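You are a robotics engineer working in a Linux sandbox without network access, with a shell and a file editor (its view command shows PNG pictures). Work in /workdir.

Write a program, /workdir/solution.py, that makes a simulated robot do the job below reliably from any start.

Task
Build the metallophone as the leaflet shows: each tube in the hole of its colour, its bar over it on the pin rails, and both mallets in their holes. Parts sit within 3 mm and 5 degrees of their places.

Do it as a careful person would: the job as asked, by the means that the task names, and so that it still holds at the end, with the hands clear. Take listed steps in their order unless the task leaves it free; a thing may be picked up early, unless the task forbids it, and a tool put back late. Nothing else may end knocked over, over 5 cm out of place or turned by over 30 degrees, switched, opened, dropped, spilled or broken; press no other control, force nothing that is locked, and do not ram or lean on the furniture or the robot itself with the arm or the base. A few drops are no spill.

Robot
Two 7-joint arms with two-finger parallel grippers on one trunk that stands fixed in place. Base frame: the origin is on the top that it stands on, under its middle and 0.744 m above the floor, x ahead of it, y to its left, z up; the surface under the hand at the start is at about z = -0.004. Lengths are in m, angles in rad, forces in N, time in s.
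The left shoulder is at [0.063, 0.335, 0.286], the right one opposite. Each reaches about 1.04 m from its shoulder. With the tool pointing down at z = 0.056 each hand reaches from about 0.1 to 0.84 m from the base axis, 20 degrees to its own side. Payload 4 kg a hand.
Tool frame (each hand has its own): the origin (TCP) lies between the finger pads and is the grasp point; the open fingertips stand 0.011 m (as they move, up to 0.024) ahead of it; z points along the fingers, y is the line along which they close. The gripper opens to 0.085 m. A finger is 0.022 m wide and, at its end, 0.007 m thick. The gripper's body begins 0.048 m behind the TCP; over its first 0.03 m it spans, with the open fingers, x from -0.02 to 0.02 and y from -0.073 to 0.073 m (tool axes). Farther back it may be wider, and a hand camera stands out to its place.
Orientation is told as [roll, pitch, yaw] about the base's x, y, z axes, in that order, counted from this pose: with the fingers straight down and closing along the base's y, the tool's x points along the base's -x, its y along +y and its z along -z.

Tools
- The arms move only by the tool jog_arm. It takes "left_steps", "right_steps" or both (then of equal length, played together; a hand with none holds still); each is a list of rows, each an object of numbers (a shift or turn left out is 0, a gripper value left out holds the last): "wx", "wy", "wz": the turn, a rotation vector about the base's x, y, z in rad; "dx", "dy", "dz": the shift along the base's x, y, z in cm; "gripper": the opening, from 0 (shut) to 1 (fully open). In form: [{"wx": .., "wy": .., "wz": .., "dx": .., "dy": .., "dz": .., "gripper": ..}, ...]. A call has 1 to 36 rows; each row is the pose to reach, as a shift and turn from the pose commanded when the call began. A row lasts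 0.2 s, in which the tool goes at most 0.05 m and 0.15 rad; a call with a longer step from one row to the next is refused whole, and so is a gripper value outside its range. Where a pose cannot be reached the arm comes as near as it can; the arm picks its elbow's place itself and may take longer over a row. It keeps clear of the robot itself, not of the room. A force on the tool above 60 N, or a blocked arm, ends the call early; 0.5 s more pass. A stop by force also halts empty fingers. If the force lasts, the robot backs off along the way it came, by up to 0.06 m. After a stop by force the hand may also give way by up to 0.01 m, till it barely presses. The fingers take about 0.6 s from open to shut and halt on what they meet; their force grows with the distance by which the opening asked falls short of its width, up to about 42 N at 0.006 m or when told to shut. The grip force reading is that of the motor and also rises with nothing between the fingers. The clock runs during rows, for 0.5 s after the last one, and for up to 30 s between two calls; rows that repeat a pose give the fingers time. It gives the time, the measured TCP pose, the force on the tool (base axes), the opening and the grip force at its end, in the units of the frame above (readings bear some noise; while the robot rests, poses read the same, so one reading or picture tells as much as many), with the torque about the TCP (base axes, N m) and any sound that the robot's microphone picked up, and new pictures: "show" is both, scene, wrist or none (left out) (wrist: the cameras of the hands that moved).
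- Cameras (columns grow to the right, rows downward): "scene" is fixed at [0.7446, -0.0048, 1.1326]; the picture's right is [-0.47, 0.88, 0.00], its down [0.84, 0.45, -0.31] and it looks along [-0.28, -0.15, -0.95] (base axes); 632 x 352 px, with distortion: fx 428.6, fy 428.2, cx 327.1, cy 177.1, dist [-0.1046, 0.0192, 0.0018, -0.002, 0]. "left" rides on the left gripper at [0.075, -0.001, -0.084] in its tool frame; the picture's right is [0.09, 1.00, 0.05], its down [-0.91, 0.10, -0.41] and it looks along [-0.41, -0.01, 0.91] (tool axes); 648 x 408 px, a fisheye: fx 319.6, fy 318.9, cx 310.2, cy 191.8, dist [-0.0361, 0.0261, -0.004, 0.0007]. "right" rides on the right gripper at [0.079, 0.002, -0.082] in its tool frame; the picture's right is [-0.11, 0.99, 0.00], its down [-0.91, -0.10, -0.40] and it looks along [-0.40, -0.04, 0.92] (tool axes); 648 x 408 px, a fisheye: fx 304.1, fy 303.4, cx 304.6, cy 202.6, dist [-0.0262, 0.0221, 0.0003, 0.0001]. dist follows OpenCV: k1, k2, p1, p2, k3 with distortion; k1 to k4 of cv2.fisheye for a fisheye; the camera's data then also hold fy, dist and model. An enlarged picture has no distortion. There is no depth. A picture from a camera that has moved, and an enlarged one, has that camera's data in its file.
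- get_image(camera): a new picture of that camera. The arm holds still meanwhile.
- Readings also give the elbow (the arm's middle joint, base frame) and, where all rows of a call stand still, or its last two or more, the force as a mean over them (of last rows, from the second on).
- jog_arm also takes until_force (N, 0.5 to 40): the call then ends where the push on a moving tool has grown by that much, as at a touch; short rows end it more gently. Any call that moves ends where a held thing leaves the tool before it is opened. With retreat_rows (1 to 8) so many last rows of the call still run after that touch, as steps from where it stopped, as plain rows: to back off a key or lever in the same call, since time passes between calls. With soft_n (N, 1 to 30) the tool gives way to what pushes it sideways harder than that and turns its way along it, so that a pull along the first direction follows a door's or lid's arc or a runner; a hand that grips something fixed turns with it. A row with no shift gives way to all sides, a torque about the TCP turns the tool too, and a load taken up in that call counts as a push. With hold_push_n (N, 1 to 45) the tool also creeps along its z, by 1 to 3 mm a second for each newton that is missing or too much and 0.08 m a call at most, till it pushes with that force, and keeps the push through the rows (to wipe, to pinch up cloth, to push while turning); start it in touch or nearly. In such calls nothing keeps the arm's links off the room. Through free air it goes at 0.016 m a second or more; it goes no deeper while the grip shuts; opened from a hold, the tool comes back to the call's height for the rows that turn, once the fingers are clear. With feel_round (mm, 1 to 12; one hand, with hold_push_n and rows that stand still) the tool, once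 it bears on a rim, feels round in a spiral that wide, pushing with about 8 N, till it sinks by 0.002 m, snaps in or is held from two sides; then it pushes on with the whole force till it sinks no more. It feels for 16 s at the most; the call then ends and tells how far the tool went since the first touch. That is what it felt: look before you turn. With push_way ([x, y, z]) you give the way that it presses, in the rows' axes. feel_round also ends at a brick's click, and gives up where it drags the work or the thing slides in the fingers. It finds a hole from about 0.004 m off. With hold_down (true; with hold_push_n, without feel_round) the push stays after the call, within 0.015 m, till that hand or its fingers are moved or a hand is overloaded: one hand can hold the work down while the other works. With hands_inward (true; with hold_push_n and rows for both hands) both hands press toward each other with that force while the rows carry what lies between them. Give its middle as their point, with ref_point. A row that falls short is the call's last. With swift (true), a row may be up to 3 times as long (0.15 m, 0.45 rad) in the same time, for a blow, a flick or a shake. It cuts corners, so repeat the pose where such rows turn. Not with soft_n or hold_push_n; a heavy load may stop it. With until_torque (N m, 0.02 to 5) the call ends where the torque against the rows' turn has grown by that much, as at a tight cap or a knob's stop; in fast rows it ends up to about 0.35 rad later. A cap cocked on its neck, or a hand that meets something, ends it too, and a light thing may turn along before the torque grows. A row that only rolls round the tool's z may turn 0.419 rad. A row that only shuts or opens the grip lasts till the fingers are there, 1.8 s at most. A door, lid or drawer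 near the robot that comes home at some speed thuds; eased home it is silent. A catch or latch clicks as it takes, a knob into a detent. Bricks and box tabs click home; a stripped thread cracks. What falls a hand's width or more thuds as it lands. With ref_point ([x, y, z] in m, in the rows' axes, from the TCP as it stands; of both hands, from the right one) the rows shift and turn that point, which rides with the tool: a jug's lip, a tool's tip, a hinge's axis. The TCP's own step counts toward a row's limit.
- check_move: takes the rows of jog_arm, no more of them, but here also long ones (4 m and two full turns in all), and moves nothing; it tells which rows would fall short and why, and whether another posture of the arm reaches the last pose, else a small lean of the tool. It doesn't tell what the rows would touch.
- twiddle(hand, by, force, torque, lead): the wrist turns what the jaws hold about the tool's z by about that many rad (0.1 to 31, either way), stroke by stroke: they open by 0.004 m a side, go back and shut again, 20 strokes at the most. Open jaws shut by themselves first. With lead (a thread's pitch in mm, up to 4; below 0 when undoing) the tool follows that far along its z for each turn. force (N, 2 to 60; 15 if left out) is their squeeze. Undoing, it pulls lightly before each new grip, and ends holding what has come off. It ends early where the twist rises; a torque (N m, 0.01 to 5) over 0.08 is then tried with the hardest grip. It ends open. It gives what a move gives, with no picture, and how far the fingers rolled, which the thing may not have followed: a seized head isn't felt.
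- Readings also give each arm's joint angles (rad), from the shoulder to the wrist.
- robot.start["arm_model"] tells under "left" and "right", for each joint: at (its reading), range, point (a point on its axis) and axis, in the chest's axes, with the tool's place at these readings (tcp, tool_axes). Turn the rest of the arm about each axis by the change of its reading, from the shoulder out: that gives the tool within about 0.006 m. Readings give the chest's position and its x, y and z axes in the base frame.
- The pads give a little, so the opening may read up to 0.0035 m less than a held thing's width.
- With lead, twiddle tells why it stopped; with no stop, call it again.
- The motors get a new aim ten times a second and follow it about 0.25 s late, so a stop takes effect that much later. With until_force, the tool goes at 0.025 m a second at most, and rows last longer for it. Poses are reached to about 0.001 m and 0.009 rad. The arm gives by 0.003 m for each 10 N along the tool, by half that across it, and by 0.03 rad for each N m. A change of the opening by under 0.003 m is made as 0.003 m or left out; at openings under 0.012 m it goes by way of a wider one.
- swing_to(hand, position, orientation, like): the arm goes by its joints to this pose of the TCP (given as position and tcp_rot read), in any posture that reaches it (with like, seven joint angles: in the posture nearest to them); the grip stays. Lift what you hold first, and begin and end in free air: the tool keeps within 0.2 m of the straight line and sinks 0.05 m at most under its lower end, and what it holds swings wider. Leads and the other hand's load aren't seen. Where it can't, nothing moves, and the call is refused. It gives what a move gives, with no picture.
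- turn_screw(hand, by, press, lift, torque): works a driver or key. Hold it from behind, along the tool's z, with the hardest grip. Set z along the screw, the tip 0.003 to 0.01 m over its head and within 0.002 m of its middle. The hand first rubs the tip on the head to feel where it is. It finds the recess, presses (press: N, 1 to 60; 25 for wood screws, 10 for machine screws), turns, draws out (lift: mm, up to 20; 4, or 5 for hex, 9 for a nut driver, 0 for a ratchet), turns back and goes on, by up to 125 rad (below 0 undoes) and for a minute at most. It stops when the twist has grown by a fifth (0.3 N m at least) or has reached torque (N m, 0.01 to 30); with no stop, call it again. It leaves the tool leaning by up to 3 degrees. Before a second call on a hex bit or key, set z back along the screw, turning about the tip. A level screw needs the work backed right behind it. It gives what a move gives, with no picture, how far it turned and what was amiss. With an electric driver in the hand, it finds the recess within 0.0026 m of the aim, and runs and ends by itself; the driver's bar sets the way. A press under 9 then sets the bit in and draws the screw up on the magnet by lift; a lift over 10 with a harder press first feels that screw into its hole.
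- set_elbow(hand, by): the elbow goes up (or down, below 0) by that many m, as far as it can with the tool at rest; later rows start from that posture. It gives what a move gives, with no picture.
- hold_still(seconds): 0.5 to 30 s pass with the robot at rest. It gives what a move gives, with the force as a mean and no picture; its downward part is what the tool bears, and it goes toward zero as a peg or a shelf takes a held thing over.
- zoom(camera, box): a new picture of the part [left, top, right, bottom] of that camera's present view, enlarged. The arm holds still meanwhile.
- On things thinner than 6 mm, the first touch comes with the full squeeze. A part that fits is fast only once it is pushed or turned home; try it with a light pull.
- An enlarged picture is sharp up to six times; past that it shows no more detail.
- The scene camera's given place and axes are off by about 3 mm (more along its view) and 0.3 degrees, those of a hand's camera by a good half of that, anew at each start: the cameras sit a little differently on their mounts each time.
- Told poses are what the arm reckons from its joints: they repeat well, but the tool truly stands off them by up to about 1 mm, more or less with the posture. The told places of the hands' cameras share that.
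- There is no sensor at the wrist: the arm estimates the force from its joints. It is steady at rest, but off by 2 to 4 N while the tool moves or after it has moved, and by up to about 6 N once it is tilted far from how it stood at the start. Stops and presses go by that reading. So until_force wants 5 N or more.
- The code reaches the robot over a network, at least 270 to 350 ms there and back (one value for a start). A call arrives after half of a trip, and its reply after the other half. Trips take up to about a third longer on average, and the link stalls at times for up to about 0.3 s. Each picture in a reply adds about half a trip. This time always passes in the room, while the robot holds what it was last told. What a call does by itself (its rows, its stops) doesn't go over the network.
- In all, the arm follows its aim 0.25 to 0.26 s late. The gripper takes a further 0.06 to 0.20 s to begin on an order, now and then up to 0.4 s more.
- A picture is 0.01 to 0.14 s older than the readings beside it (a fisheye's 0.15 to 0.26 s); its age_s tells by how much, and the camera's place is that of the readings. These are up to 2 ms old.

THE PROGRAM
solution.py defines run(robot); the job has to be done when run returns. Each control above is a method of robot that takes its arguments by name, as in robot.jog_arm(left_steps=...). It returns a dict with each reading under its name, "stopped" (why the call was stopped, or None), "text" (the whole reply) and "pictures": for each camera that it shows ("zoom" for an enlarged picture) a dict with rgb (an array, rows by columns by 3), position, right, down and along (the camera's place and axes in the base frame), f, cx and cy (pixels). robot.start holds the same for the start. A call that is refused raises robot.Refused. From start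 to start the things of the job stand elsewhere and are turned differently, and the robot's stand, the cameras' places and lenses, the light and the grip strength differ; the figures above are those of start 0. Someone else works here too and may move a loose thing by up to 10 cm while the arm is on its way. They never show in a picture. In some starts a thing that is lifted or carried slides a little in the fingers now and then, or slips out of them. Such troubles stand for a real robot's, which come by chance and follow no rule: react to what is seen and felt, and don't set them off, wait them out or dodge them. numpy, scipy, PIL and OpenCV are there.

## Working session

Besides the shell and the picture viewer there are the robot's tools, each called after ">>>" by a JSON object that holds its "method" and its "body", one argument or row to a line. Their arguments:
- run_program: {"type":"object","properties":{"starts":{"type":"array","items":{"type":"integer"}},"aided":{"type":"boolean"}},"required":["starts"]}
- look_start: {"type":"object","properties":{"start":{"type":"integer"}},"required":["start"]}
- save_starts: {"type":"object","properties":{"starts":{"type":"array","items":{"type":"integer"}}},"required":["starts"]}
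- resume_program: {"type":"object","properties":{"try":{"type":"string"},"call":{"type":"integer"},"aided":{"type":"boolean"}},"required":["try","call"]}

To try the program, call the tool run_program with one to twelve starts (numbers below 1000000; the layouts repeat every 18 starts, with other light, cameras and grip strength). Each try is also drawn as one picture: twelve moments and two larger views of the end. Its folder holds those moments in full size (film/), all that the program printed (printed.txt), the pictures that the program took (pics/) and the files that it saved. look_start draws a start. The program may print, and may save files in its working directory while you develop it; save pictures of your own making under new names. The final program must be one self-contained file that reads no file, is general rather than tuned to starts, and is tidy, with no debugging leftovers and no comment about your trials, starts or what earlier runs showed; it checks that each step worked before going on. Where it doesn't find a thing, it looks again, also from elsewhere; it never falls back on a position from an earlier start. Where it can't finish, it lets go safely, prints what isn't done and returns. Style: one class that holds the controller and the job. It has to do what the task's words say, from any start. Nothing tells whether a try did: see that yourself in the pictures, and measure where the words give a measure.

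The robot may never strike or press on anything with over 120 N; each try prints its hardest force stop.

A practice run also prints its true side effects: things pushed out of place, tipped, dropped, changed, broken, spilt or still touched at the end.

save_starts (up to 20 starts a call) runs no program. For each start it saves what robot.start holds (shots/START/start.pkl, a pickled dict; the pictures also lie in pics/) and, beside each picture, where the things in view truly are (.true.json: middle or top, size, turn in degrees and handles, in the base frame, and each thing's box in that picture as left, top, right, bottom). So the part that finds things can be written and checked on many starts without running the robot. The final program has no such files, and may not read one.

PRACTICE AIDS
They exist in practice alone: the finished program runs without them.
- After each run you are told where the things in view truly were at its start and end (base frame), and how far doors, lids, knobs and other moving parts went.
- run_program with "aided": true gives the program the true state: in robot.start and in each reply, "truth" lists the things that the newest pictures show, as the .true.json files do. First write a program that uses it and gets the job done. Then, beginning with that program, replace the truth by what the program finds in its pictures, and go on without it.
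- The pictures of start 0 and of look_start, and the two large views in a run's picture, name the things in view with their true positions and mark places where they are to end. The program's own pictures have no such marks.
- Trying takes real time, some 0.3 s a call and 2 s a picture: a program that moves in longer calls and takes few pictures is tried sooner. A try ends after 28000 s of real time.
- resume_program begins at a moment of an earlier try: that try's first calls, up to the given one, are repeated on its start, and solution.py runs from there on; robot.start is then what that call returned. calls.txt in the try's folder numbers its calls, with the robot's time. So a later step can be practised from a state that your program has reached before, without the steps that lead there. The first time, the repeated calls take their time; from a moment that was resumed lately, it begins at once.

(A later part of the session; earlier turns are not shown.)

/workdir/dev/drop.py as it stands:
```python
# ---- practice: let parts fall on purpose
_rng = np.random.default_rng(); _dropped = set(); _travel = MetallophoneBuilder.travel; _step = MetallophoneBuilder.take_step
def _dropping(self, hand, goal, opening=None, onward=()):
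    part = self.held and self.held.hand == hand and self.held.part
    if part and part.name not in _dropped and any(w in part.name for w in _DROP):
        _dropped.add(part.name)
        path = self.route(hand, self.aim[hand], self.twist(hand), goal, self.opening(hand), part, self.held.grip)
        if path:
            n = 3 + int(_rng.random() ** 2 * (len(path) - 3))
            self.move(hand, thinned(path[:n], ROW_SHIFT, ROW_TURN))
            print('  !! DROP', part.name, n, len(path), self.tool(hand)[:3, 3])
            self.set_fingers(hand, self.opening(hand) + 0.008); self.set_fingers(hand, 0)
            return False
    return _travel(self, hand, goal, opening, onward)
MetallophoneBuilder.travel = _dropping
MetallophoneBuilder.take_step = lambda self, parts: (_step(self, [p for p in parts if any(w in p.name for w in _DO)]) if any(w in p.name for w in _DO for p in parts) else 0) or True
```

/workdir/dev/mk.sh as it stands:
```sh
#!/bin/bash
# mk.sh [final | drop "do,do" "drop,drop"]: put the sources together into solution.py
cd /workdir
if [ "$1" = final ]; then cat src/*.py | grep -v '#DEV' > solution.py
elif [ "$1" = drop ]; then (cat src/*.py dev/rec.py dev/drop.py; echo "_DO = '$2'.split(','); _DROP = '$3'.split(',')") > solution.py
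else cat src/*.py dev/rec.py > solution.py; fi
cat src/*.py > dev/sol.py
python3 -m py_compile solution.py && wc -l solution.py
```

```bash
cd /workdir; cat src/i_work.py src/z_tail.py; cat dev/rec.py; cat dev/sum.sh
```

```text
    # ------------------------------------------------------------ measuring from close by

    def measure_loose(self, view, part):
        """Correct the pose of a part that the hand stands over."""
        others, pose = self.bodies(part), part.pose
        _, pose = best_of([view], part.shape, pose, slides(0.005, 0.001), others, 0.0007)
        if not part.round:
            lengthwise = np.outer(spread(0.1, 0.001), np.r_[pose[:3, 0], 0, 0, 0])
            _, pose = best_of([view], part.shape, pose, lengthwise, others, 0.0007, 0.002)
        freedom = ASKEW / 2 if part.disturbed else LEVEL + np.diag([0, 0, 0, 0.03, 0.03, 0]) * (part.kind == "mallet")
        poses = [explore([view], part.shape, guess, freedom, others, 0.6)[1] for guess in (part.pose, pose)]
        score, pose = max(((self.evidence([view], part, pose) - norm(gap(part.pose, pose)[0]), pose) for pose in poses),
                          key=first_item)
        self.note('pick', score, gap(part.pose, pose)); self.show(view, 'pick')#DEV
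        self.confirm(part, score > 0.35, "it is no longer where it was seen")
        part.pose = letter_upright([view], part, pose)

    def measure_lean(self):
        """Find how the held mallet leans between the fingers, which only the end of its shaft tells.

        The hand holds that end before several backgrounds: it alone keeps its place by the tool.
        Where the mallet's head hides it from the hand's camera, the fixed camera looks.
        """
        hand, part, views = self.held.hand, self.held.part, []
        start, pose = self.aim[hand], inv(self.held.grip)
        camera = self.held.camera = hand if pose[2, 2] < -0.9 else "scene"
        tip = carry(start @ pose, part.shape.tips[0])
        ray = unit(tip - self.camera_now(camera).pose[:3, 3])
        for background in carry(self.frame.pose, BACKGROUNDS * self.size):
            back = (self.frame.pose[2, 3] + 0.05 - background[2]) / ray[2]
            self.travel(hand, self.within_reach(hand, nudge(start, background + ray * back - tip), 0.005))
            self.check_grip()
            view = self.look(camera, carry(self.tool(hand) @ pose, np.vstack([part.skin, circle(0.05, part.shape.tips[0])])))
            view.pose = inv(self.tool(hand)) @ view.pose
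            views.append(view)
        across = unit(np.cross(ray @ start[:3, :3], pose[:3, 2]))
        slide, sway, nod = np.r_[pose[:3, 2], 0, 0, 0], np.r_[0, 0, 0, np.cross(across, pose[:3, 2])], np.r_[0, 0, 0, across]
        for changes in (np.outer(spread(0.015 * (camera == hand), 0.0005), slide), np.outer(spread(0.1, 0.001), sway)):
            _, pose = best_of(views, part.shape, pose, changes, slack=0.0005, spacing=0.005)
        views, angles = [heightened(view) for view in views], spread(0.25, 0.001)
        poses = [nudge(pose, turn=across * angle) for angle in angles]
        scores = np.mean([shaft_end_scores(view, part.shape, poses, across) for view in views], 0) - abs(angles)
        pose = fit(views, part.shape.stub, poses[scores.argmax()], 0.01 * np.array([sway, nod]), (), 0.0008, 0.0005)
        print('   lean', camera, scores.argmax() - 250, scores.max().round(2), [int((shaft_end_scores(v, part.shape, poses, across) - abs(angles)).argmax() - 250) for v in views], *[(c * 1000).round(1) for c in gap(inv(self.held.grip), pose)], across.round(2)); part.pose = pose; [self.show(v, 'lean') for v in views]#DEV
        self.held.grip = inv(pose)

    def measure_held(self, view):
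        """The tool's pose on the held part, which may have slid between the fingers. A mallet keeps its lean."""
        part, others = self.held.part, self.bodies(self.held.part, built=[True])
        tool = view.told @ inv(self.cameras[view.camera].mount)
        expected = tool @ inv(self.held.grip)
        freedom = in_axes(expected, np.diag([0, 0, 0.004, 0, 0, 0])) if part.kind == "mallet" else in_axes(tool, self.held.play)
        score, pose = explore([view], part.shape, expected, freedom, others)
        self.note('held', score, [c @ tool[:3, :3] for c in gap(expected, pose)]); part.pose = pose; self.show(view, 'held')#DEV
        self.held.tries += 2 * (score < 0.35)
        require(score > 0.35, "it does not show clearly in the fingers")
        part.pose = pose
        return inv(pose) @ tool

    def measure_frame(self, views):
        """Correct the pose of the frame with its rails. Gives whether the pictures show it about where it was."""
        rails = [part for part in self.parts if part.seated and part.kind == "rail"]
        shape, others = self.assembly(rails), self.bodies(self.frame, *rails)
        pose = fit(views, shape, self.level_frame(), STEADY, others, 0.003)
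        score, pose = explore(views, shape, pose, STEADY, others, 0.68)
        self.note('frame', score, gap(self.frame.pose, pose))#DEV
        if score > 0.4:
            self.shift_frame(pose)
        return score > 0.4

    def look_at_work(self, camera, part, seat):
        """An enlarged picture of the part and of the frame round its seat."""
        if self.held:
            part.pose = self.tool(self.held.hand) @ inv(self.held.grip)
        return self.look(camera, np.vstack([carry(part.pose, part.skin), carry(self.frame.pose, circle(0.06, (*seat[:2, 3], 0)))]))

    def judge(self, views, part):
        """Measure a part that was put on the frame, and note whether it sits in its place."""
        pose = part.pose = fit(views, part.shape, part.pose, ASKEW, self.bodies(part), 0.003)
        part.score, bearings = self.evidence(views, part, pose), part.shape.tips + UP * part.shape.entry * part.round
        seat = min(self.free_seats(part), key=lambda seat: norm(gap(seat, pose)[0]))
        off = min((carry(pose, bearings) - carry(seat, bearings)[::way] for way in (1, -1)), key=norm)
        part.seat = inv(self.frame.pose) @ seat
        print('   judge %s off %.1f %.2f z %.1f tilt %.3f' % (part.name, norm(off[:, :2], axis=1).max() * 1000, part.score, off[:, 2].max() * 1000, np.arccos(pose[2, 2])))#DEV
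        part.seated = bool(part.score > 0.3 and norm(off[:, :2], axis=1).max() < 0.003 and off[:, 2].max() < 0.004
                           and pose[2, 2] > np.cos(0.06))
        return part.seated

    def inspect(self, parts):
        """Look closely whether the parts sit in their places, and find out how those lie that don't."""
        views = self.close_ups(parts)
        if not self.measure_frame(views):
            self.look_around()
        for part in parts:
            if not self.judge(views, part):
                self.keep('inspect ' + part.name, views)#DEV
                part.disturbed, part.last_seen = True, part.pose[:3, 3]
                _, part.pose = self.settle(views, part, part.pose)
                self.show(views[-1], 'inspect')#DEV
                if not self.judge(views, part) and part.score < SURE:
                    part.pose = None

    # ------------------------------------------------------------ handling a part

    def check_grip(self):
        hand, part = self.held.hand, self.held.part
        if self.opening(hand) < self.held.width / 2:
            part.last_seen, part.pose, self.held = self.tool(hand)[:3, 3], None, None
            part.searches = 0
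            raise Mishap("it slipped out of the fingers")

    def approach(self, way, rise, opening=None):
        """Bring the hand to that far over a grasp or a release. One that it can't get to is not chosen again."""
        self.park(other_than(way.hand))
        arrived = self.travel(way.hand, nudge(way.tool, UP * rise), opening, [way.tool])
        if self.held:
            self.check_grip()
        if not arrived:
            self.unreached.append((way.hand, way.tool))
            if not self.held:
                self.park(way.hand)
            raise Mishap("the arm could not get there")

    def lift(self):
        """Draw the held part straight up till it is clear of holes, pins and its neighbours. Leave one that sticks."""
        hand, part = self.held.hand, self.held.part
        start, idle, rises = self.aim[hand], self.readings[hand + "_force"][2], np.arange(0.02, 0.14, 0.005)
        part.pose = start @ inv(self.held.grip)
        skin = carry(part.pose, part.skin) + rises[:, None, None] * UP
        room = clearance(skin, 0, self.bodies(part) + self.furniture, 0.008).min(1)
        top = nudge(start, UP * rises[np.argmax(room > room.max() - 0.001)])
        for _ in range(3):
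            arrived = self.move(hand, [top], step=0.01, until_force=TOUCH / 2)
            self.check_grip()
            if self.readings[hand + "_force"][2] < min(idle, 0) - 5:
                self.move(hand, [start], until_force=TOUCH)
                self.let_go()
                raise Mishap("it is stuck")
            if arrived:
                break

    def pick(self, part, grasp):
        hand, grip = grasp.hand, inv(part.pose) @ grasp.tool
        self.approach(grasp, HOVER, grasp.opening)
        self.measure_loose(self.look(hand, carry(part.pose, part.skin * 1.3)), part)
        tool = part.pose @ grip
        shift, turn = gap(grasp.tool, tool)
        require(norm(shift) < 0.008 and norm(turn) < 0.15, "it lies otherwise than was thought")
        self.move(hand, [nudge(tool, UP * HOVER / 2), tool], until_force=TOUCH)
        arrived = norm(gap(tool, self.tool(hand))[0]) < 0.003
        if arrived:
            self.set_fingers(hand, 0)
        self.note('closed', (self.opening(hand) - part.shape.width) * 1000, gap(tool, self.tool(hand)))#DEV
        if not arrived or abs(self.opening(hand) - part.shape.width) > 0.005:
            self.set_fingers(hand, grasp.opening)
            self.move(hand, [nudge(tool, UP * HOVER)])
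            self.unreached.append((hand, tool))
            self.confirm(part, False, "the fingers did not close on it")
        self.held = Record(hand=hand, part=part, grip=grip_on(part, tool), width=self.opening(hand), camera=hand,
                           play=IN_HAND + np.diag([0, 0, 0, 0.2 * abs(tool[2, 1]), 0, 0]), tries=0, spots=[])
        self.lift()

    def line_up(self, seat, lead):
        """By sight, bring the held part's tips just over their hole or pins, plus a sideways lead."""
        def misses(tool):
            return carry(tool @ inv(self.held.grip), part.shape.tips) - carry(ready, part.shape.tips)

        hand, part = self.held.hand, self.held.part
        for turn in range(4):
            view = self.look_at_work(hand, part, seat)
            self.held.grip = self.measure_held(view)
            if not self.measure_frame([view if self.held.camera == hand else self.look_at_work("scene", part, seat)]):
                self.move(hand, [self.within_reach(hand, nudge(self.aim[hand], UP * 0.08))])
                self.follow_frame([self.look(hand), self.look("scene")])
                raise Mishap("the frame is no longer where it was seen")
            ready = nudge(self.frame.pose @ seat, UP * (part.shape.entry + 0.003) + lead)
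            wanted = ready @ self.held.grip
            if turn and (abs(misses(self.tool(hand))) < [0.0007, 0.0007, 0.002]).all():
                return
            require(norm(gap(self.tool(hand), wanted)[1]) < 0.1, "it has turned in the fingers")
            for gain in (1, 0.6, 0.6, 0.6, 0.6, 0.6, 0.6):
                aim = nudge(self.aim[hand], *(gain * change for change in gap(self.tool(hand), wanted)))
                self.move(hand, [aim], step=0.004, rest=1, until_force=TOUCH)
                self.check_grip()
                print('   miss', (misses(self.tool(hand)) * 1000).round(1).tolist())#DEV
                if norm(misses(self.tool(hand))[:, :2], axis=1).max() < 0.0005:
                    break

    def lower(self, seat, drop):
        """Lower the lined-up part to drop over its seat, in stages so short that it can't slide far in the fingers."""
        def binds(depth, wiggle=0.0):
            pose = nudge(aim, -UP * depth) @ inv(self.held.grip)
            twist = wiggle / max(norm(part.shape.tips[0, :2]), 0.01)
            poses = [nudge(pose, wiggle * way, UP * twist * way[0]) for way in circle(1, corners=6)] * 2 if wiggle else []
            arrived = self.move(hand, [one @ self.held.grip for one in (*poses, pose)], step=0.004, until_force=TOUCH)
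            self.check_grip()
            lag, push = self.tool(hand)[2, 3] - top[2, 3] + depth, self.readings[hand + "_force"][2] - idle
            print('   sink %.1f%s lag %.1f force %.1f' % (depth * 1000, ' wiggle' * bool(wiggle), lag * 1000, self.readings[hand + "_force"][2] - idle))#DEV
            return not arrived or push + max(lag / GIVE, 2) > 8

        hand, part = self.held.hand, self.held.part
        aim, top, idle = self.aim[hand], self.tool(hand), self.readings[hand + "_force"][2]
        goal = self.frame.pose @ seat
        whole = gap(goal @ self.held.grip, top)[0][2] - drop
        first = min(whole, 0.011)
        missed = binds(first - 0.004)
        stuck = missed or binds(first)
        grip = self.measure_held(self.look_at_work(hand, part, seat))
        tips = carry(part.pose, part.shape.tips) - carry(goal, part.shape.tips) - UP * part.shape.entry
        print('   entered', (tips * 1000).round(1).tolist())#DEV
        if missed or -tips[:, 2].max() < min(whole - 0.005, 0.0035) or norm(tips[:, :2], axis=1).max() > 0.005:
            self.held.grip = grip
            raise Mishap("it did not go in")
        for depth in np.linspace(first, whole, 1 + int(np.ceil((whole - first) / 0.015)))[not stuck:]:
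            if binds(depth) and (depth < whole or drop > 0.002) and binds(depth, 0.001) and binds(depth, 0.002):
                break

    def let_go(self):
        hand, self.held = self.held.hand, None
        self.set_fingers(hand, self.opening(hand) + 0.006)
        self.move(hand, [nudge(self.aim[hand], UP * 0.03)], step=0.015, rest=1)

    def bring_over_seat(self):
        """Choose how the held part is to be seated, and take it there."""
        hand, part = self.held.hand, self.held.part
        release = cheapest(self.releases(hand, part, self.held.grip, self.free_seats(part), part.shape.drop))
        require(release, "it cannot be seated as it is held")
        self.approach(release, part.shape.entry + 0.015)
        return release

    def deliver(self):
        """One try at seating the held part. Later tries aim a little to one side or another."""
        hand, part = self.held.hand, self.held.part
        self.held.tries += 1
        release = self.bring_over_seat()
        if part.kind == "mallet":
            self.measure_lean()
            release = self.bring_over_seat()
        seat = inv(self.frame.pose) @ release.tool @ inv(self.held.grip)
        try:
            self.line_up(seat, release.tool[:3, :2] @ LEADS[(self.held.tries - 1) % len(LEADS)] * [1, 1, 0])
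            self.lower(seat, release.drop)
        except Mishap:
            if self.held:
                self.lift()
            raise
        self.let_go()
        part.pose = self.frame.pose @ seat
        views = [self.look_at_work(hand, part, seat)]
        self.show(views[0], 'seated')#DEV
        if not (self.measure_frame(views) and self.judge(views, part)):
            self.inspect([part])
        require(part.seated, "it does not sit in its place")

    def put_down(self, goals):
        """Set the held part down at one of the poses on the table."""
        hand, part = self.held.hand, self.held.part
        release = cheapest(self.releases(hand, part, self.held.grip, goals, 0.004))
        require(release, "there is no place to set it down")
        self.approach(release, HOVER)
        self.move(hand, [nudge(release.tool, UP * release.drop)], step=0.003, until_force=TOUCH / 2)
        part.pose, part.disturbed = release.tool @ inv(self.held.grip), True
        self.let_go()

    def fetch(self, part):
        """Take the part so that it can be seated. If no such grasp is to be had, take it to lay it out better."""
        if part.pose is None:
            part.searches += 1
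            self.look_around()
            require(part.pose is not None, "it is nowhere to be seen")
        if part.disturbed:
            self.examine(part)
        grasp = cheapest(self.seatings(part))
        spots = [] if grasp else self.handy_spots(part)
        grasp = grasp or cheapest(self.plans(part, spots, 0.004))
        print(part.name, grasp and grasp.hand, self.readings['clock'], len(self.robot.log), len(spots))#DEV
        if spots or not grasp: self.keep('relay ' + part.name, [])#DEV
        self.confirm(part, grasp, "neither hand can take it")
        self.pick(part, grasp)
        self.held.spots = spots

    # ------------------------------------------------------------ the job

    def install(self, part):
        """Work on one part till it sits in its place or the tries are used up. The hands end empty."""
        self.unreached = []
        for steps_left in reversed(range(30)):
            try:
                if not self.held:
                    if part.seated or steps_left < 5 or part.pose is None and part.searches >= 4:
                        return
                    self.fetch(part)
                elif self.held.spots:
                    spots, self.held.spots = self.held.spots, self.held.spots + self.free_spots(part)[:12]
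                    self.put_down(spots)
                elif self.held.tries >= (16 if part.kind == "mallet" else 6) or steps_left < 4:
                    self.held.spots = self.handy_spots(part) or self.free_spots(part)[:12]
                else:
                    self.deliver()
            except Mishap as mishap:
                print(f"{part.name}: {mishap}")
                print('  !! mishap at', len(self.robot.log))#DEV
        if self.held:
            self.move(self.held.hand, [nudge(self.aim[self.held.hand], -UP * 0.4)], step=0.005, until_force=TOUCH / 2)
            self.let_go()
            part.pose = None

    def take_step(self, parts):
        """Seat the parts of one of the leaflet's steps, of two like ones the handier first. Gives whether all sit."""
        for _ in range(3):
            for part in sorted(parts, key=self.effort) if len(parts[0].seats) > 1 else parts:
                self.install(part)
            if any(part.seated for part in parts):
                self.inspect([part for part in parts if part.seated])
            if all(part.seated for part in parts):
                return True
        return False

    def build(self):
        if not (self.survey() or self.survey()):
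            print("Not done: the frame was not found, so nothing was built.")
            return
        done = all(self.take_step(list(parts)) for _, parts in groupby(self.parts, lambda part: part.kind))
        for hand in HANDS:
            self.park(hand)
        missing = ", ".join(part.name for part in self.parts if not part.seated)
        print("The metallophone is built." if done else f"Not done: these are not in place: {missing}.")




def run(robot):
    MetallophoneBuilder(robot).build()

# ---- development recorder
import pickle as _pickle, time as _time, traceback as _tb
np.set_printoptions(precision=4, suppress=True, linewidth=200)
_run = run
class _Rec:
    def __init__(s, robot):
        s.shown = []; s._r = robot; s.start = robot.start; s.Refused = robot.Refused; s.log = [('start', {}, s._strip(robot.start), 0)]
    def _strip(s, r):
        r = dict(r); r['pictures'] = {c: {k: v for k, v in p.items() if k != 'rgb'} for c, p in r.get('pictures', {}).items()}
        return r
    def __getattr__(s, name):
        def call(**kw):
            t = _time.time()
            try: r = getattr(s._r, name)(**kw)
            except s.Refused as e:
                s.log.append((name, kw, str(e), 0)); print('  !! refused', len(s.log)-1, name, e); raise
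            s.log.append((name, kw, s._strip(r), _time.time() - t))
            if r['stopped']: print('  !! stopped', len(s.log)-1, r['stopped'][:150])
            for line in r['text'].split('\n'):
                if name != 'check_move' and ('reach' in line or 'sound' in line or 'heard' in line): print('  !!', len(s.log)-1, line[:200])
            return r
        return call
def run(robot):
    rec = _Rec(robot); t = _time.time(); c = _time.process_time()
    try: _run(rec)
    except Exception: print('CRASH', _tb.format_exc())
    finally:
        _pickle.dump(rec.log, open('log.pkl', 'wb')); _pickle.dump(rec.shown, open('shown.pkl', 'wb'))
        print('real %.0f cpu %.0f calls %d' % (_time.time() - t, _time.process_time() - c, len(rec.log)))
        print(' ' * 2500)
def _note(self, what, score, change):
    print('   %s %.2f %s %s' % (what, score, (change[0] * 1000).round(1).tolist(), (change[1] * 1000).round().astype(int).tolist()))
def _show(self, view, label):
    things = {p.name: (p.pose, p.seated) for p in self.parts}
    self.robot.shown.append((view.call, label, view.camera, view.pose, np.packbits(view.mask), self.size, self.frame.pose, things, self.held.part.name if self.held else None))
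MetallophoneBuilder.note, MetallophoneBuilder.show = _note, _show
def _keep(self, label, views):
    state = {k: v for k, v in vars(self).items() if k not in ('robot', 'cameras', 'readings')}
    cams = {n: (c.error, c.balance) for n, c in self.cameras.items()}
    vs = [(v.call, v.camera, v.pose, np.packbits(v.mask), v.balance) for v in views]
    _pickle.dump((label, state, cams, vs), open('keep_%04d_%s.pkl' % (len(self.robot.log), label.split()[0]), 'wb'))
MetallophoneBuilder.keep = _keep
#!/bin/bash
# sum.sh RUN [width]: the notable lines of each try
for d in /workdir/runs/$(printf %03d $1)_*; do echo "== ${d##*_}"; grep -E '!!|^[a-z]+ [a-z]+: |CRASH|Error|File "|Not done|is built|^real' $d/printed.txt | grep -v 'mishap at' | cut -c1-${2:-130} | head -${3:-25}; done
```

```bash
cd /workdir; dev/mk.sh drop "tube" "red,yellow,teal,pink"; tail -3 solution.py
```

```text
1826 solution.py
MetallophoneBuilder.travel = _dropping
MetallophoneBuilder.take_step = lambda self, parts: (_step(self, [p for p in parts if any(w in p.name for w in _DO)]) if any(w in p.name for w in _DO for p in parts) else 0) or True
_DO = 'tube'.split(','); _DROP = 'red,yellow,teal,pink'.split(',')
```

>>> {"method": "run_program", "body": {
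  "starts": [54,55]
}}

```text
start 54: the program ran to its end; ended at 2298 s after 1057 calls; force stops 0; side effects: none; picture: runs/019_start54/film.png
truly, at the start (base frame, m): red resonator tube middle [0.521, -0.355, 0.037], turned 132.0 degrees; red tone bar middle [0.139, 0.148, 0.011], turned -147.0 degrees; orange resonator tube middle [0.072, 0.057, 0.032], turned 102.0 degrees; orange tone bar middle [0.292, 0.245, 0.011], turned -150.0 degrees; yellow resonator tube middle [0.601, -0.414, 0.028], turned 108.0 degrees; yellow tone bar middle [0.731, -0.352, 0.011], turned -120.0 degrees; green resonator tube middle [0.559, -0.311, 0.026], turned 99.0 degrees; green tone bar middle [0.774, -0.309, 0.011], turned 55.0 degrees; teal resonator tube middle [0.137, -0.118, 0.023], turned 106.0 degrees; teal tone bar middle [0.193, 0.177, 0.011], turned -153.0 degrees; blue resonator tube middle [0.142, 0.019, 0.02], turned 104.0 degrees; blue tone bar middle [0.246, 0.211, 0.011], turned -163.0 degrees; purple resonator tube middle [0.195, -0.054, 0.017], turned 119.0 degrees; purple tone bar middle [0.816, -0.261, 0.011], turned 36.0 degrees; pink resonator tube middle [0.666, -0.509, 0.016], turned 125.0 degrees; pink tone bar middle [0.692, -0.395, 0.011], turned 49.0 degrees
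truly, at the end (base frame, m): red resonator tube middle [0.511, -0.231, 0.065], turned 138.0 degrees; red tone bar middle [0.139, 0.148, 0.011], turned -147.0 degrees; orange resonator tube middle [0.484, -0.205, 0.069], turned 29.0 degrees; orange tone bar middle [0.292, 0.245, 0.011], turned -150.0 degrees; yellow resonator tube middle [0.483, -0.418, 0.009], turned 37.0 degrees; yellow tone bar middle [0.731, -0.352, 0.011], turned -120.0 degrees; green resonator tube middle [0.432, -0.153, 0.075], turned 131.0 degrees; green tone bar middle [0.774, -0.309, 0.011], turned 55.0 degrees; teal resonator tube middle [-0.081, -0.092, 0.01], turned -44.0 degrees; teal tone bar middle [0.193, 0.177, 0.011], turned -153.0 degrees; blue resonator tube middle [0.38, -0.099, 0.081], turned 85.0 degrees; blue tone bar middle [0.246, 0.211, 0.011], turned -163.0 degrees; purple resonator tube middle [0.353, -0.074, 0.084], turned 92.0 degrees; purple tone bar middle [0.816, -0.261, 0.011], turned 36.0 degrees; pink resonator tube middle [0.582, -0.466, 0.01], turned 82.0 degrees; pink tone bar middle [0.692, -0.395, 0.011], turned 49.0 degrees

start 55: the program ran to its end; ended at 2552 s after 1120 calls; force stops 0; side effects: none; picture: runs/019_start55/film.png
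truly, at the start (base frame, m): red resonator tube middle [0.196, -0.159, 0.04], turned 100.0 degrees; red tone bar middle [0.773, -0.348, 0.015], turned 53.0 degrees; orange resonator tube middle [0.203, 0.025, 0.036], turned 127.0 degrees; orange tone bar middle [0.736, -0.39, 0.015], turned -136.0 degrees; yellow resonator tube middle [0.027, 0.077, 0.032], turned 126.0 degrees; yellow tone bar middle [0.254, 0.15, 0.015], turned 38.0 degrees; green resonator tube middle [0.176, -0.08, 0.03], turned 134.0 degrees; green tone bar middle [0.21, 0.114, 0.015], turned 40.0 degrees; teal resonator tube middle [0.593, -0.359, 0.027], turned 151.0 degrees; teal tone bar middle [0.338, 0.244, 0.015], turned -137.0 degrees; blue resonator tube middle [0.752, -0.506, 0.024], turned 137.0 degrees; blue tone bar middle [0.817, -0.313, 0.015], turned 53.0 degrees; purple resonator tube middle [0.539, -0.446, 0.021], turned 133.0 degrees; purple tone bar middle [0.297, 0.195, 0.015], turned 47.0 degrees; pink resonator tube middle [0.604, -0.481, 0.02], turned 114.0 degrees; pink tone bar middle [0.686, -0.432, 0.015], turned -130.0 degrees
truly, at the end (base frame, m): red resonator tube middle [0.079, -0.143, 0.013], turned 83.0 degrees; red tone bar middle [0.773, -0.348, 0.015], turned 53.0 degrees; orange resonator tube middle [0.514, -0.234, 0.073], turned 48.0 degrees; orange tone bar middle [0.736, -0.39, 0.015], turned -136.0 degrees; yellow resonator tube middle [0.489, -0.206, 0.077], turned -88.0 degrees; yellow tone bar middle [0.254, 0.15, 0.015], turned 38.0 degrees; green resonator tube middle [0.464, -0.179, 0.079], turned 164.0 degrees; green tone bar middle [0.21, 0.114, 0.015], turned 40.0 degrees; teal resonator tube middle [0.56, -0.418, 0.013], turned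 -83.0 degrees; teal tone bar middle [0.338, 0.244, 0.015], turned -137.0 degrees; blue resonator tube middle [0.415, -0.123, 0.085], turned -163.0 degrees; blue tone bar middle [0.817, -0.313, 0.015], turned 53.0 degrees; purple resonator tube middle [0.39, -0.095, 0.088], turned 168.0 degrees; purple tone bar middle [0.297, 0.195, 0.015], turned 47.0 degrees; pink resonator tube middle [0.365, -0.067, 0.089], turned 142.0 degrees; pink tone bar middle [0.686, -0.432, 0.015], turned -130.0 degrees
```

```bash
cd /workdir; for s in 54 55; do echo == $s; grep -vE '^   (miss|sink|entered|frame|held|closed|maybe)|^(left|right|scene) \[|mishap at' runs/019_start$s/printed.txt | cut -c1-150 | head -120; done
```

```text
== 54
frame right 0.7282112284007781 [ 0.4235 -0.1395  0.0934] 0.98
calib [-4.4  0.8  2.3 -5.2 19.7  0.1  0.7 -2.4 -0.7  0.2  0.3  1.3  0.4 -0.6  0.5  0.3  0.6 -1.   0.8  0.8  0.9  0.2  2. ] 0.32 1.35
calib [ 0.   0.   0.  -0.2  0.3 -0.   0.6  0.5 -0.8 -0.  -0.1  1.3  0.5 -0.7  0.6  0.3  0.6 -1.1  0.9  0.8  1.   0.3  2.1] 0.32 1.35
leaflet 0.6757086663984415 0.0 [-0.3106  0.173  -0.1001] [ 0.0001  0.0001 -0.1501]
   found [0.76, 0.69, 0.72, 0.45, 0.65, 0.69, 0.69, 0.73, 0.59, 0.58, 0.7, 0.56, 0.75, 0.67, 0.73, 0.71, 0.68, 0.77, 0.72, 0.71]
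red tube right 106.9 69 0
   pick 0.86 [-0.4, -0.7, 0.4] [1, -1, -10]
  !! DROP red tube 3 20 [ 0.5211 -0.355   0.1495]
red tube: it slipped out of the fingers
   !! follow 0.75 [0.0, 0.1, -0.1] [0, 0, 0]
   found red tube 0.66 (array([ 0.5403, -0.44  ,  0.0091]), array([0.0023, 0.9988, 0.0483]))
   examine 0.73 [0.2, 0.4, 0.4] [25, -45, -2]
red tube right 268.8 132 8
   pick 0.75 [-0.6, -0.3, 1.7] [-10, -3, 1]
   examine 0.83 [0.1, -0.5, 0.1] [0, 0, -14]
red tube right 338.1 153 0
   pick 0.83 [-0.2, -0.2, 0.5] [3, 0, 0]
   judge red tube off 0.7 0.85 z 0.1 tilt 0.011
orange tube right 381.0 182 0
   pick 0.88 [-1.1, 1.3, 0.6] [1, 0, 14]
   judge orange tube off 0.4 0.61 z -0.1 tilt 0.006
yellow tube right 423.1 206 0
   pick 0.90 [-0.4, -0.3, 0.2] [0, -1, -5]
  !! DROP yellow tube 12 35 [ 0.5879 -0.3671  0.2178]
  !! 213 heard: thud
yellow tube: it slipped out of the fingers
   !! follow 0.74 [0.5, -0.1, -0.1] [0, 0, 2]
   found yellow tube 0.45 (array([ 0.4588, -0.181 ,  0.0904]), array([-0.2339,  0.4099,  0.8816]))
   examine 0.24 [-1.9, 1.0, 0.3] [-311, 164, 204]
yellow tube: what was taken for it is something else
   !! follow 0.74 [0.0, 0.0, -0.2] [0, 0, 1]
   found yellow tube 0.63 (array([ 0.468 , -0.3952,  0.0096]), array([-0.1223,  0.9897,  0.0742]))
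   examine 0.76 [-0.1, 0.1, 0.6] [17, -64, -6]
yellow tube None 664.1 320 8
yellow tube: neither hand can take it
   !! follow 0.74 [-0.1, -0.0, -0.1] [0, 0, 0]
   found yellow tube 0.41 (array([ 0.7915, -0.3864,  0.0144]), array([ 0.0604,  0.9975, -0.0361]))
   examine 0.24 [0.2, -1.4, 3.1] [104, -54, -10]
yellow tube: what was taken for it is something else
   !! follow 0.74 [0.1, 0.0, -0.1] [0, 0, 0]
   found yellow tube 0.48 (array([ 0.4681, -0.3952,  0.01  ]), array([0.182 , 0.9802, 0.0784]))
   examine 0.76 [-0.1, 0.1, 0.2] [24, -83, -12]
yellow tube None 904.1 425 8
yellow tube: neither hand can take it
green tube right 904.1 425 0
   pick 0.56 [-0.4, -0.1, -0.0] [1, -1, -22]
   judge green tube off 0.9 0.83 z -2.3 tilt 0.010
teal tube left 952.4 445 0
   pick 0.69 [0.8, -0.7, 0.2] [2, 0, -4]
  !! DROP teal tube 4 51 [ 0.139  -0.1193  0.1425]
teal tube: it slipped out of the fingers
   !! follow 0.74 [0.5, 0.0, -0.1] [0, 0, 0]
   found yellow tube 0.32 (array([ 0.7917, -0.3866,  0.0144]), array([ 0.1525,  0.9876, -0.0383]))
   found teal tube 0.43 (array([ 0.4048, -0.1238,  0.0915]), array([0.1357, 0.108 , 0.9848]))
   examine 0.25 [-1.5, -1.2, -1.0] [-286, -17, 192]
teal tube: what was taken for it is something else
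   !! follow 0.74 [-0.1, 0.1, -0.2] [0, 0, 0]
   found teal tube 0.4 (array([0.1638, 0.2324, 0.0084]), array([-0.149 ,  0.9728, -0.1774]))
   examine 0.19 [-1.0, -2.4, -6.0] [-105, 77, -44]
teal tube: what was taken for it is something else
   !! follow 0.75 [0.1, -0.0, -0.1] [0, 0, 0]
   found teal tube 0.57 (array([0.1908, 0.1793, 0.005 ]), array([0.4687, 0.6306, 0.6186]))
   examine 0.42 [0.8, -1.1, -1.5] [184, -291, 56]
teal tube: what was taken for it is something else
   !! follow 0.74 [-0.1, -0.1, -0.1] [0, 0, 0]
   found teal tube 0.33 (array([0.223 , 0.1172, 0.0095]), array([-0.1034,  0.9663, -0.2358]))
   examine 0.22 [1.7, 0.1, 0.8] [-110, -8, 67]
teal tube: what was taken for it is something else
blue tube right 1457.3 679 0
   pick 0.01 [-0.8, 0.1, -0.1] [0, 0, -1]
blue tube: it is no longer where it was seen
   !! follow 0.75 [0.2, 0.1, -0.1] [0, 0, 0]
   found teal tube 0.41 (array([0.1643, 0.2329, 0.0138]), array([ 0.039 ,  0.9941, -0.101 ]))
   found blue tube 0.71 (array([0.2298, 0.0184, 0.0398]), array([ 0.0112, -0.0064,  0.9999]))
   examine 0.82 [-0.5, 0.2, -0.1] [2, 13, -73]
blue tube right 1601.4 739 0
   pick 0.69 [-0.4, 1.5, -0.0] [-1, -5, -7]
   judge blue tube off 0.5 0.80 z -0.8 tilt 0.005
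purple tube left 1644.1 764 0
   pick 0.83 [-1.5, 1.3, -0.9] [-1, 0, -21]
   judge purple tube off 0.3 0.76 z -1.5 tilt 0.006
pink tube right 1680.9 786 0
   pick 0.88 [-0.5, -0.5, 0.5] [0, 0, 22]
  !! DROP pink tube 9 61 [ 0.6657 -0.4935  0.1934]
  !! 795 heard: thud
pink tube: it slipped out of the fingers
   !! follow 0.74 [0.2, -2.0, -0.1] [0, 0, -3]
   found pink tube 0.57 (array([ 0.5684, -0.461 ,  0.0105]), array([0.1365, 0.9823, 0.1286]))
   examine 0.80 [0.2, -0.0, 0.1] [-23, -21, 9]
pink tube None 1806.4 849 8
pink tube: neither hand can take it
   !! follow 0.74 [-0.0, 0.1, -0.1] [0, 0, 0]
   found pink tube 0.47 (array([ 0.5685, -0.461 ,  0.0123]), array([-0.6961, -0.7038,  0.1418]))
   examine 0.81 [-0.1, 0.2, -1.6] [-60, -22, 18]
pink tube None 1943.5 900 8
pink tube: neither hand can take it
   !! follow 0.74 [-0.0, -0.0, -0.1] [0, 0, 0]
   found pink tube 0.49 (array([ 0.5777, -0.4554,  0.0272]), array([-0.6868, -0.2494,  0.6828]))
   examine 0.40 [-1.5, -4.0, 0.1] [10, 56, 226]
pink tube: what was taken for it is something else
   !! follow 0.74 [-0.0, 0.1, -0.2] [0, 0, 0]
   found pink tube 0.39 (array([ 0.3274, -0.048 ,  0.0965]), array([0.4174, 0.039 , 0.9079]))
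   examine 0.23 [-2.8, 1.2, -5.3] [18, -193, 123]
pink tube: what was taken for it is something else
   judge red tube off 0.9 0.84 z -1.2 tilt 0.008
   judge orange tube off 0.3 0.93 z -0.9 tilt 0.003
   judge green tube off 0.4 0.75 z -0.6 tilt 0.011
   judge blue tube off 0.4 0.81 z -0.7 tilt 0.019
   judge purple tube off 0.1 0.68 z -1.0 tilt 0.024
   examine 0.23 [0.6, -1.5, 3.6] [20, -56, -23]
yellow tube: what was taken for it is something else
   examine 0.13 [20.6, -41.8, 4.4] [-12, -127, -3134]
teal tube: what was taken for it is something else
   judge red tube off 0.6 0.84 z -0.2 tilt 0.020
   judge orange tube off 0.2 0.93 z -0.3 tilt 0.015
   judge green tube off 0.4 0.74 z -0.6 tilt 0.009
   judge blue tube off 0.4 0.81 z -0.8 tilt 0.018
   judge purple tube off 0.2 0.64 z -0.9 tilt 0.021
   judge red tube off 0.6 0.83 z -0.4 tilt 0.022
   judge orange tube off 0.2 0.93 z -0.4 tilt 0.018
== 55
frame right 0.6615333362255107 [ 0.454  -0.162   0.0974] 1.02
calib [ -1.9  -2.    1.4  -0.9 -16.8  -0.1   0.4   0.1  -0.1  -0.3  -0.4   0.   -1.4   1.8   0.2   0.3   0.8  -0.3  -0.7  -1.3   1.4  -1.    2.1] 0.18
calib [-0.   0.  -0.  -0.  -0.1 -0.1  0.3 -0.2 -0.2 -0.3 -0.4 -0.  -1.3  1.8  0.2  0.3  0.8 -0.3 -0.6 -1.3  1.7 -1.   2. ] 0.18 0.58
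leaflet 0.6797661318943808 0.0 [-0.3019  0.1813 -0.1003] [ 0.0001  0.0002 -0.2812]
   found [0.7, 0.81, 0.62, 0.71, 0.73, 0.8, 0.72, 0.67, 0.61, 0.6, 0.68, 0.69, 0.8, 0.74, 0.76, 0.68, 0.71, 0.77, 0.73, 0.69]
red tube right 106.5 67 0
   pick 0.76 [0.6, -0.1, -0.1] [0, -1, 19]
  !! DROP red tube 8 50 [ 0.1978 -0.1579  0.2383]
  !! 74 heard: thud
red tube: it slipped out of the fingers
   !! follow 0.80 [-0.0, 0.1, -0.2] [0, 0, 0]
   found red tube 0.75 (array([ 0.043 , -0.1381,  0.0122]), array([0.0416, 0.9985, 0.0367]))
   examine 0.78 [1.3, 0.2, 2.0] [30, 7, -6]
red tube right 264.8 129 8
   !! no route
red tube: the arm could not get there
   examine 0.77 [-0.1, -0.1, 0.1] [126, -14, -5]
red tube right 312.6 142 8
   !! no route
red tube: the arm could not get there
   examine 0.78 [-0.2, -0.0, -0.4] [-113, 15, 5]
red tube left 357.6 153 8
   !! no route
red tube: the arm could not get there
   examine 0.77 [0.4, -0.0, 0.7] [-16, -6, 1]
red tube left 404.9 166 8
   !! no route
red tube: the arm could not get there
   examine 0.78 [-0.5, 0.2, -0.7] [217, -19, -10]
red tube None 448.3 177 8
red tube: neither hand can take it
   !! follow 0.79 [0.1, -0.1, -0.1] [0, 0, 0]
   found red tube 0.61 (array([ 0.5361, -0.2611,  0.094 ]), array([0.1103, 0.0733, 0.9912]))
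   examine 0.45 [-0.3, -0.0, -1.2] [250, -12, -35]
red tube: what was taken for it is something else
   !! follow 0.80 [-0.1, -0.1, -0.2] [0, 0, 0]
   found red tube 0.47 (array([ 0.5363, -0.2625,  0.0943]), array([0.0739, 0.1238, 0.9895]))
   examine 0.00 [-1.0, -1.4, -3.6] [-18, 198, 423]
red tube: what was taken for it is something else
   !! follow 0.79 [0.0, 0.1, -0.2] [0, 0, 0]
   found red tube 0.43 (array([ 0.8375, -0.395 ,  0.004 ]), array([-0.1262,  0.9691, -0.2121]))
   examine 0.27 [2.8, 3.4, 3.7] [-38, -83, 60]
red tube: what was taken for it is something else
orange tube right 829.9 341 0
   pick 0.76 [-0.7, -0.1, 0.3] [0, -1, 2]
   judge orange tube off 0.5 0.75 z -0.4 tilt 0.008
yellow tube right 875.1 365 0
   pick 0.79 [1.1, -0.2, 0.0] [0, 0, -2]
  !! DROP yellow tube 10 60 [0.0525 0.0825 0.2212]
  !! 372 heard: thud
yellow tube: it slipped out of the fingers
   !! follow 0.79 [0.3, -0.3, -0.2] [0, 0, 1]
   found red tube 0.38 (array([ 0.5359, -0.2612,  0.0929]), array([0.1387, 0.1331, 0.9814]))
   found yellow tube 0.41 (array([0.2672, 0.1378, 0.0053]), array([-0.0321,  0.9689, -0.2453]))
   examine 0.23 [29.3, -43.4, 2.4] [-253, -310, 3045]
yellow tube: what was taken for it is something else
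   !! follow 0.79 [-0.1, -0.0, -0.2] [0, 0, 0]
   found yellow tube 0.47 (array([0.2679, 0.1404, 0.0036]), array([-0.291 ,  0.9367, -0.1946]))
   examine 0.21 [34.1, -47.8, 12.6] [-40, -162, -3048]
yellow tube: what was taken for it is something else
   !! follow 0.79 [0.1, 0.0, -0.2] [0, 0, 0]
   found yellow tube 0.45 (array([0.2071, 0.2093, 0.0243]), array([0.0281, 0.9985, 0.047 ]))
   examine 0.28 [1.6, -1.6, -0.8] [-183, 125, 4]
yellow tube: what was taken for it is something else
   !! follow 0.79 [-0.0, 0.0, -0.1] [0, 0, 0]
   found yellow tube 0.39 (array([ 0.4879, -0.2052,  0.1215]), array([-0.1408,  0.5567,  0.8187]))
   examine 0.36 [-0.2, 1.5, -26.1] [-332, -429, 11]
yellow tube: what was taken for it is something else
green tube left 1389.7 592 0
   pick 0.58 [-0.1, -0.2, 0.3] [0, 0, 11]
   judge green tube off 0.3 0.61 z -0.6 tilt 0.008
teal tube right 1432.6 616 0
   pick 0.64 [-0.7, 0.1, 0.6] [0, -1, -21]
  !! DROP teal tube 4 34 [ 0.5936 -0.3588  0.1454]
teal tube: it slipped out of the fingers
   !! follow 0.79 [0.7, -0.3, -0.2] [0, 0, 0]
   moved? purple tube 0.52 [0.3, -0.5, 0.1] [2, -14, 147]
   found yellow tube 0.54 (array([0.0767, 0.1422, 0.0136]), array([-0.0231,  0.9968,  0.0768]))
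   found teal tube 0.52 (array([ 0.5386, -0.4203,  0.0121]), array([-0.0397,  0.9974,  0.0595]))
   examine 0.66 [0.1, 0.4, 1.6] [-21, 2, -9]
teal tube None 1573.5 680 8
teal tube: neither hand can take it
   !! follow 0.78 [0.0, -0.0, -0.1] [0, 0, 0]
   found teal tube 0.66 (array([0.3002, 0.2945, 0.0019]), array([-0.3472,  0.9045, -0.2476]))
   examine 0.27 [21.6, -33.9, 5.1] [445, 262, -3042]
teal tube: what was taken for it is something else
   !! follow 0.79 [0.1, 0.0, -0.2] [0, 0, 0]
   found teal tube 0.5 (array([0.2985, 0.2945, 0.0053]), array([-0.0356,  0.9841, -0.174 ]))
   examine 0.28 [21.2, -33.7, -2.2] [-200, 219, -3072]
teal tube: what was taken for it is something else
   !! follow 0.79 [-0.1, -0.1, -0.2] [0, 0, 0]
   found teal tube 0.57 (array([0.2984, 0.295 , 0.0045]), array([-0.2575,  0.9468, -0.1932]))
   examine 0.25 [23.3, -34.5, 2.6] [223, 175, -3060]
teal tube: what was taken for it is something else
blue tube right 1937.0 843 0
   pick 0.73 [-0.7, -0.1, 0.9] [-1, 0, 11]
   judge blue tube off 0.6 0.74 z -0.8 tilt 0.007
   examine 0.68 [-0.1, -0.5, 0.1] [-2, 14, 4]
purple tube right 1997.2 875 0
   pick 0.70 [-0.1, 0.8, 0.1] [-4, -2, 6]
   judge purple tube off 0.4 0.62 z -0.4 tilt 0.002
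pink tube right 2027.5 894 0
   pick 0.81 [0.5, -0.0, 0.6] [0, 0, -5]
  !! DROP pink tube 50 53 [ 0.3734 -0.0711  0.1965]
pink tube: it slipped out of the fingers
   !! follow 0.74 [0.5, -0.3, -0.2] [0, 0, 0]
   found teal tube 0.59 (array([0.3   , 0.2939, 0.003 ]), array([-0.0121,  0.9615, -0.2747]))
   found pink tube 0.65 (array([ 0.3523, -0.0524,  0.1153]), array([0.1082, 0.9032, 0.4153]))
   examine 0.74 [0.2, -0.4, -0.6] [-11, 23, 2]
pink tube right 2168.0 957 8
   pick 0.82 [-0.6, 0.3, 0.3] [4, -3, -3]
   examine 0.86 [0.9, 0.7, -1.0] [3, -5, -49]
pink tube right 2248.2 981 0
   pick 0.81 [-0.7, -0.1, 1.7] [-3, 3, 6]
   judge pink tube off 0.1 0.83 z -0.5 tilt 0.005
   judge orange tube off 0.5 0.72 z -0.6 tilt 0.023
   judge green tube off 0.4 0.64 z -0.9 tilt 0.020
   judge blue tube off 0.3 0.65 z -1.2 tilt 0.005
   judge purple tube off 0.1 0.66 z -1.6 tilt 0.010
   judge pink tube off 0.3 0.80 z -1.2 tilt 0.003
```

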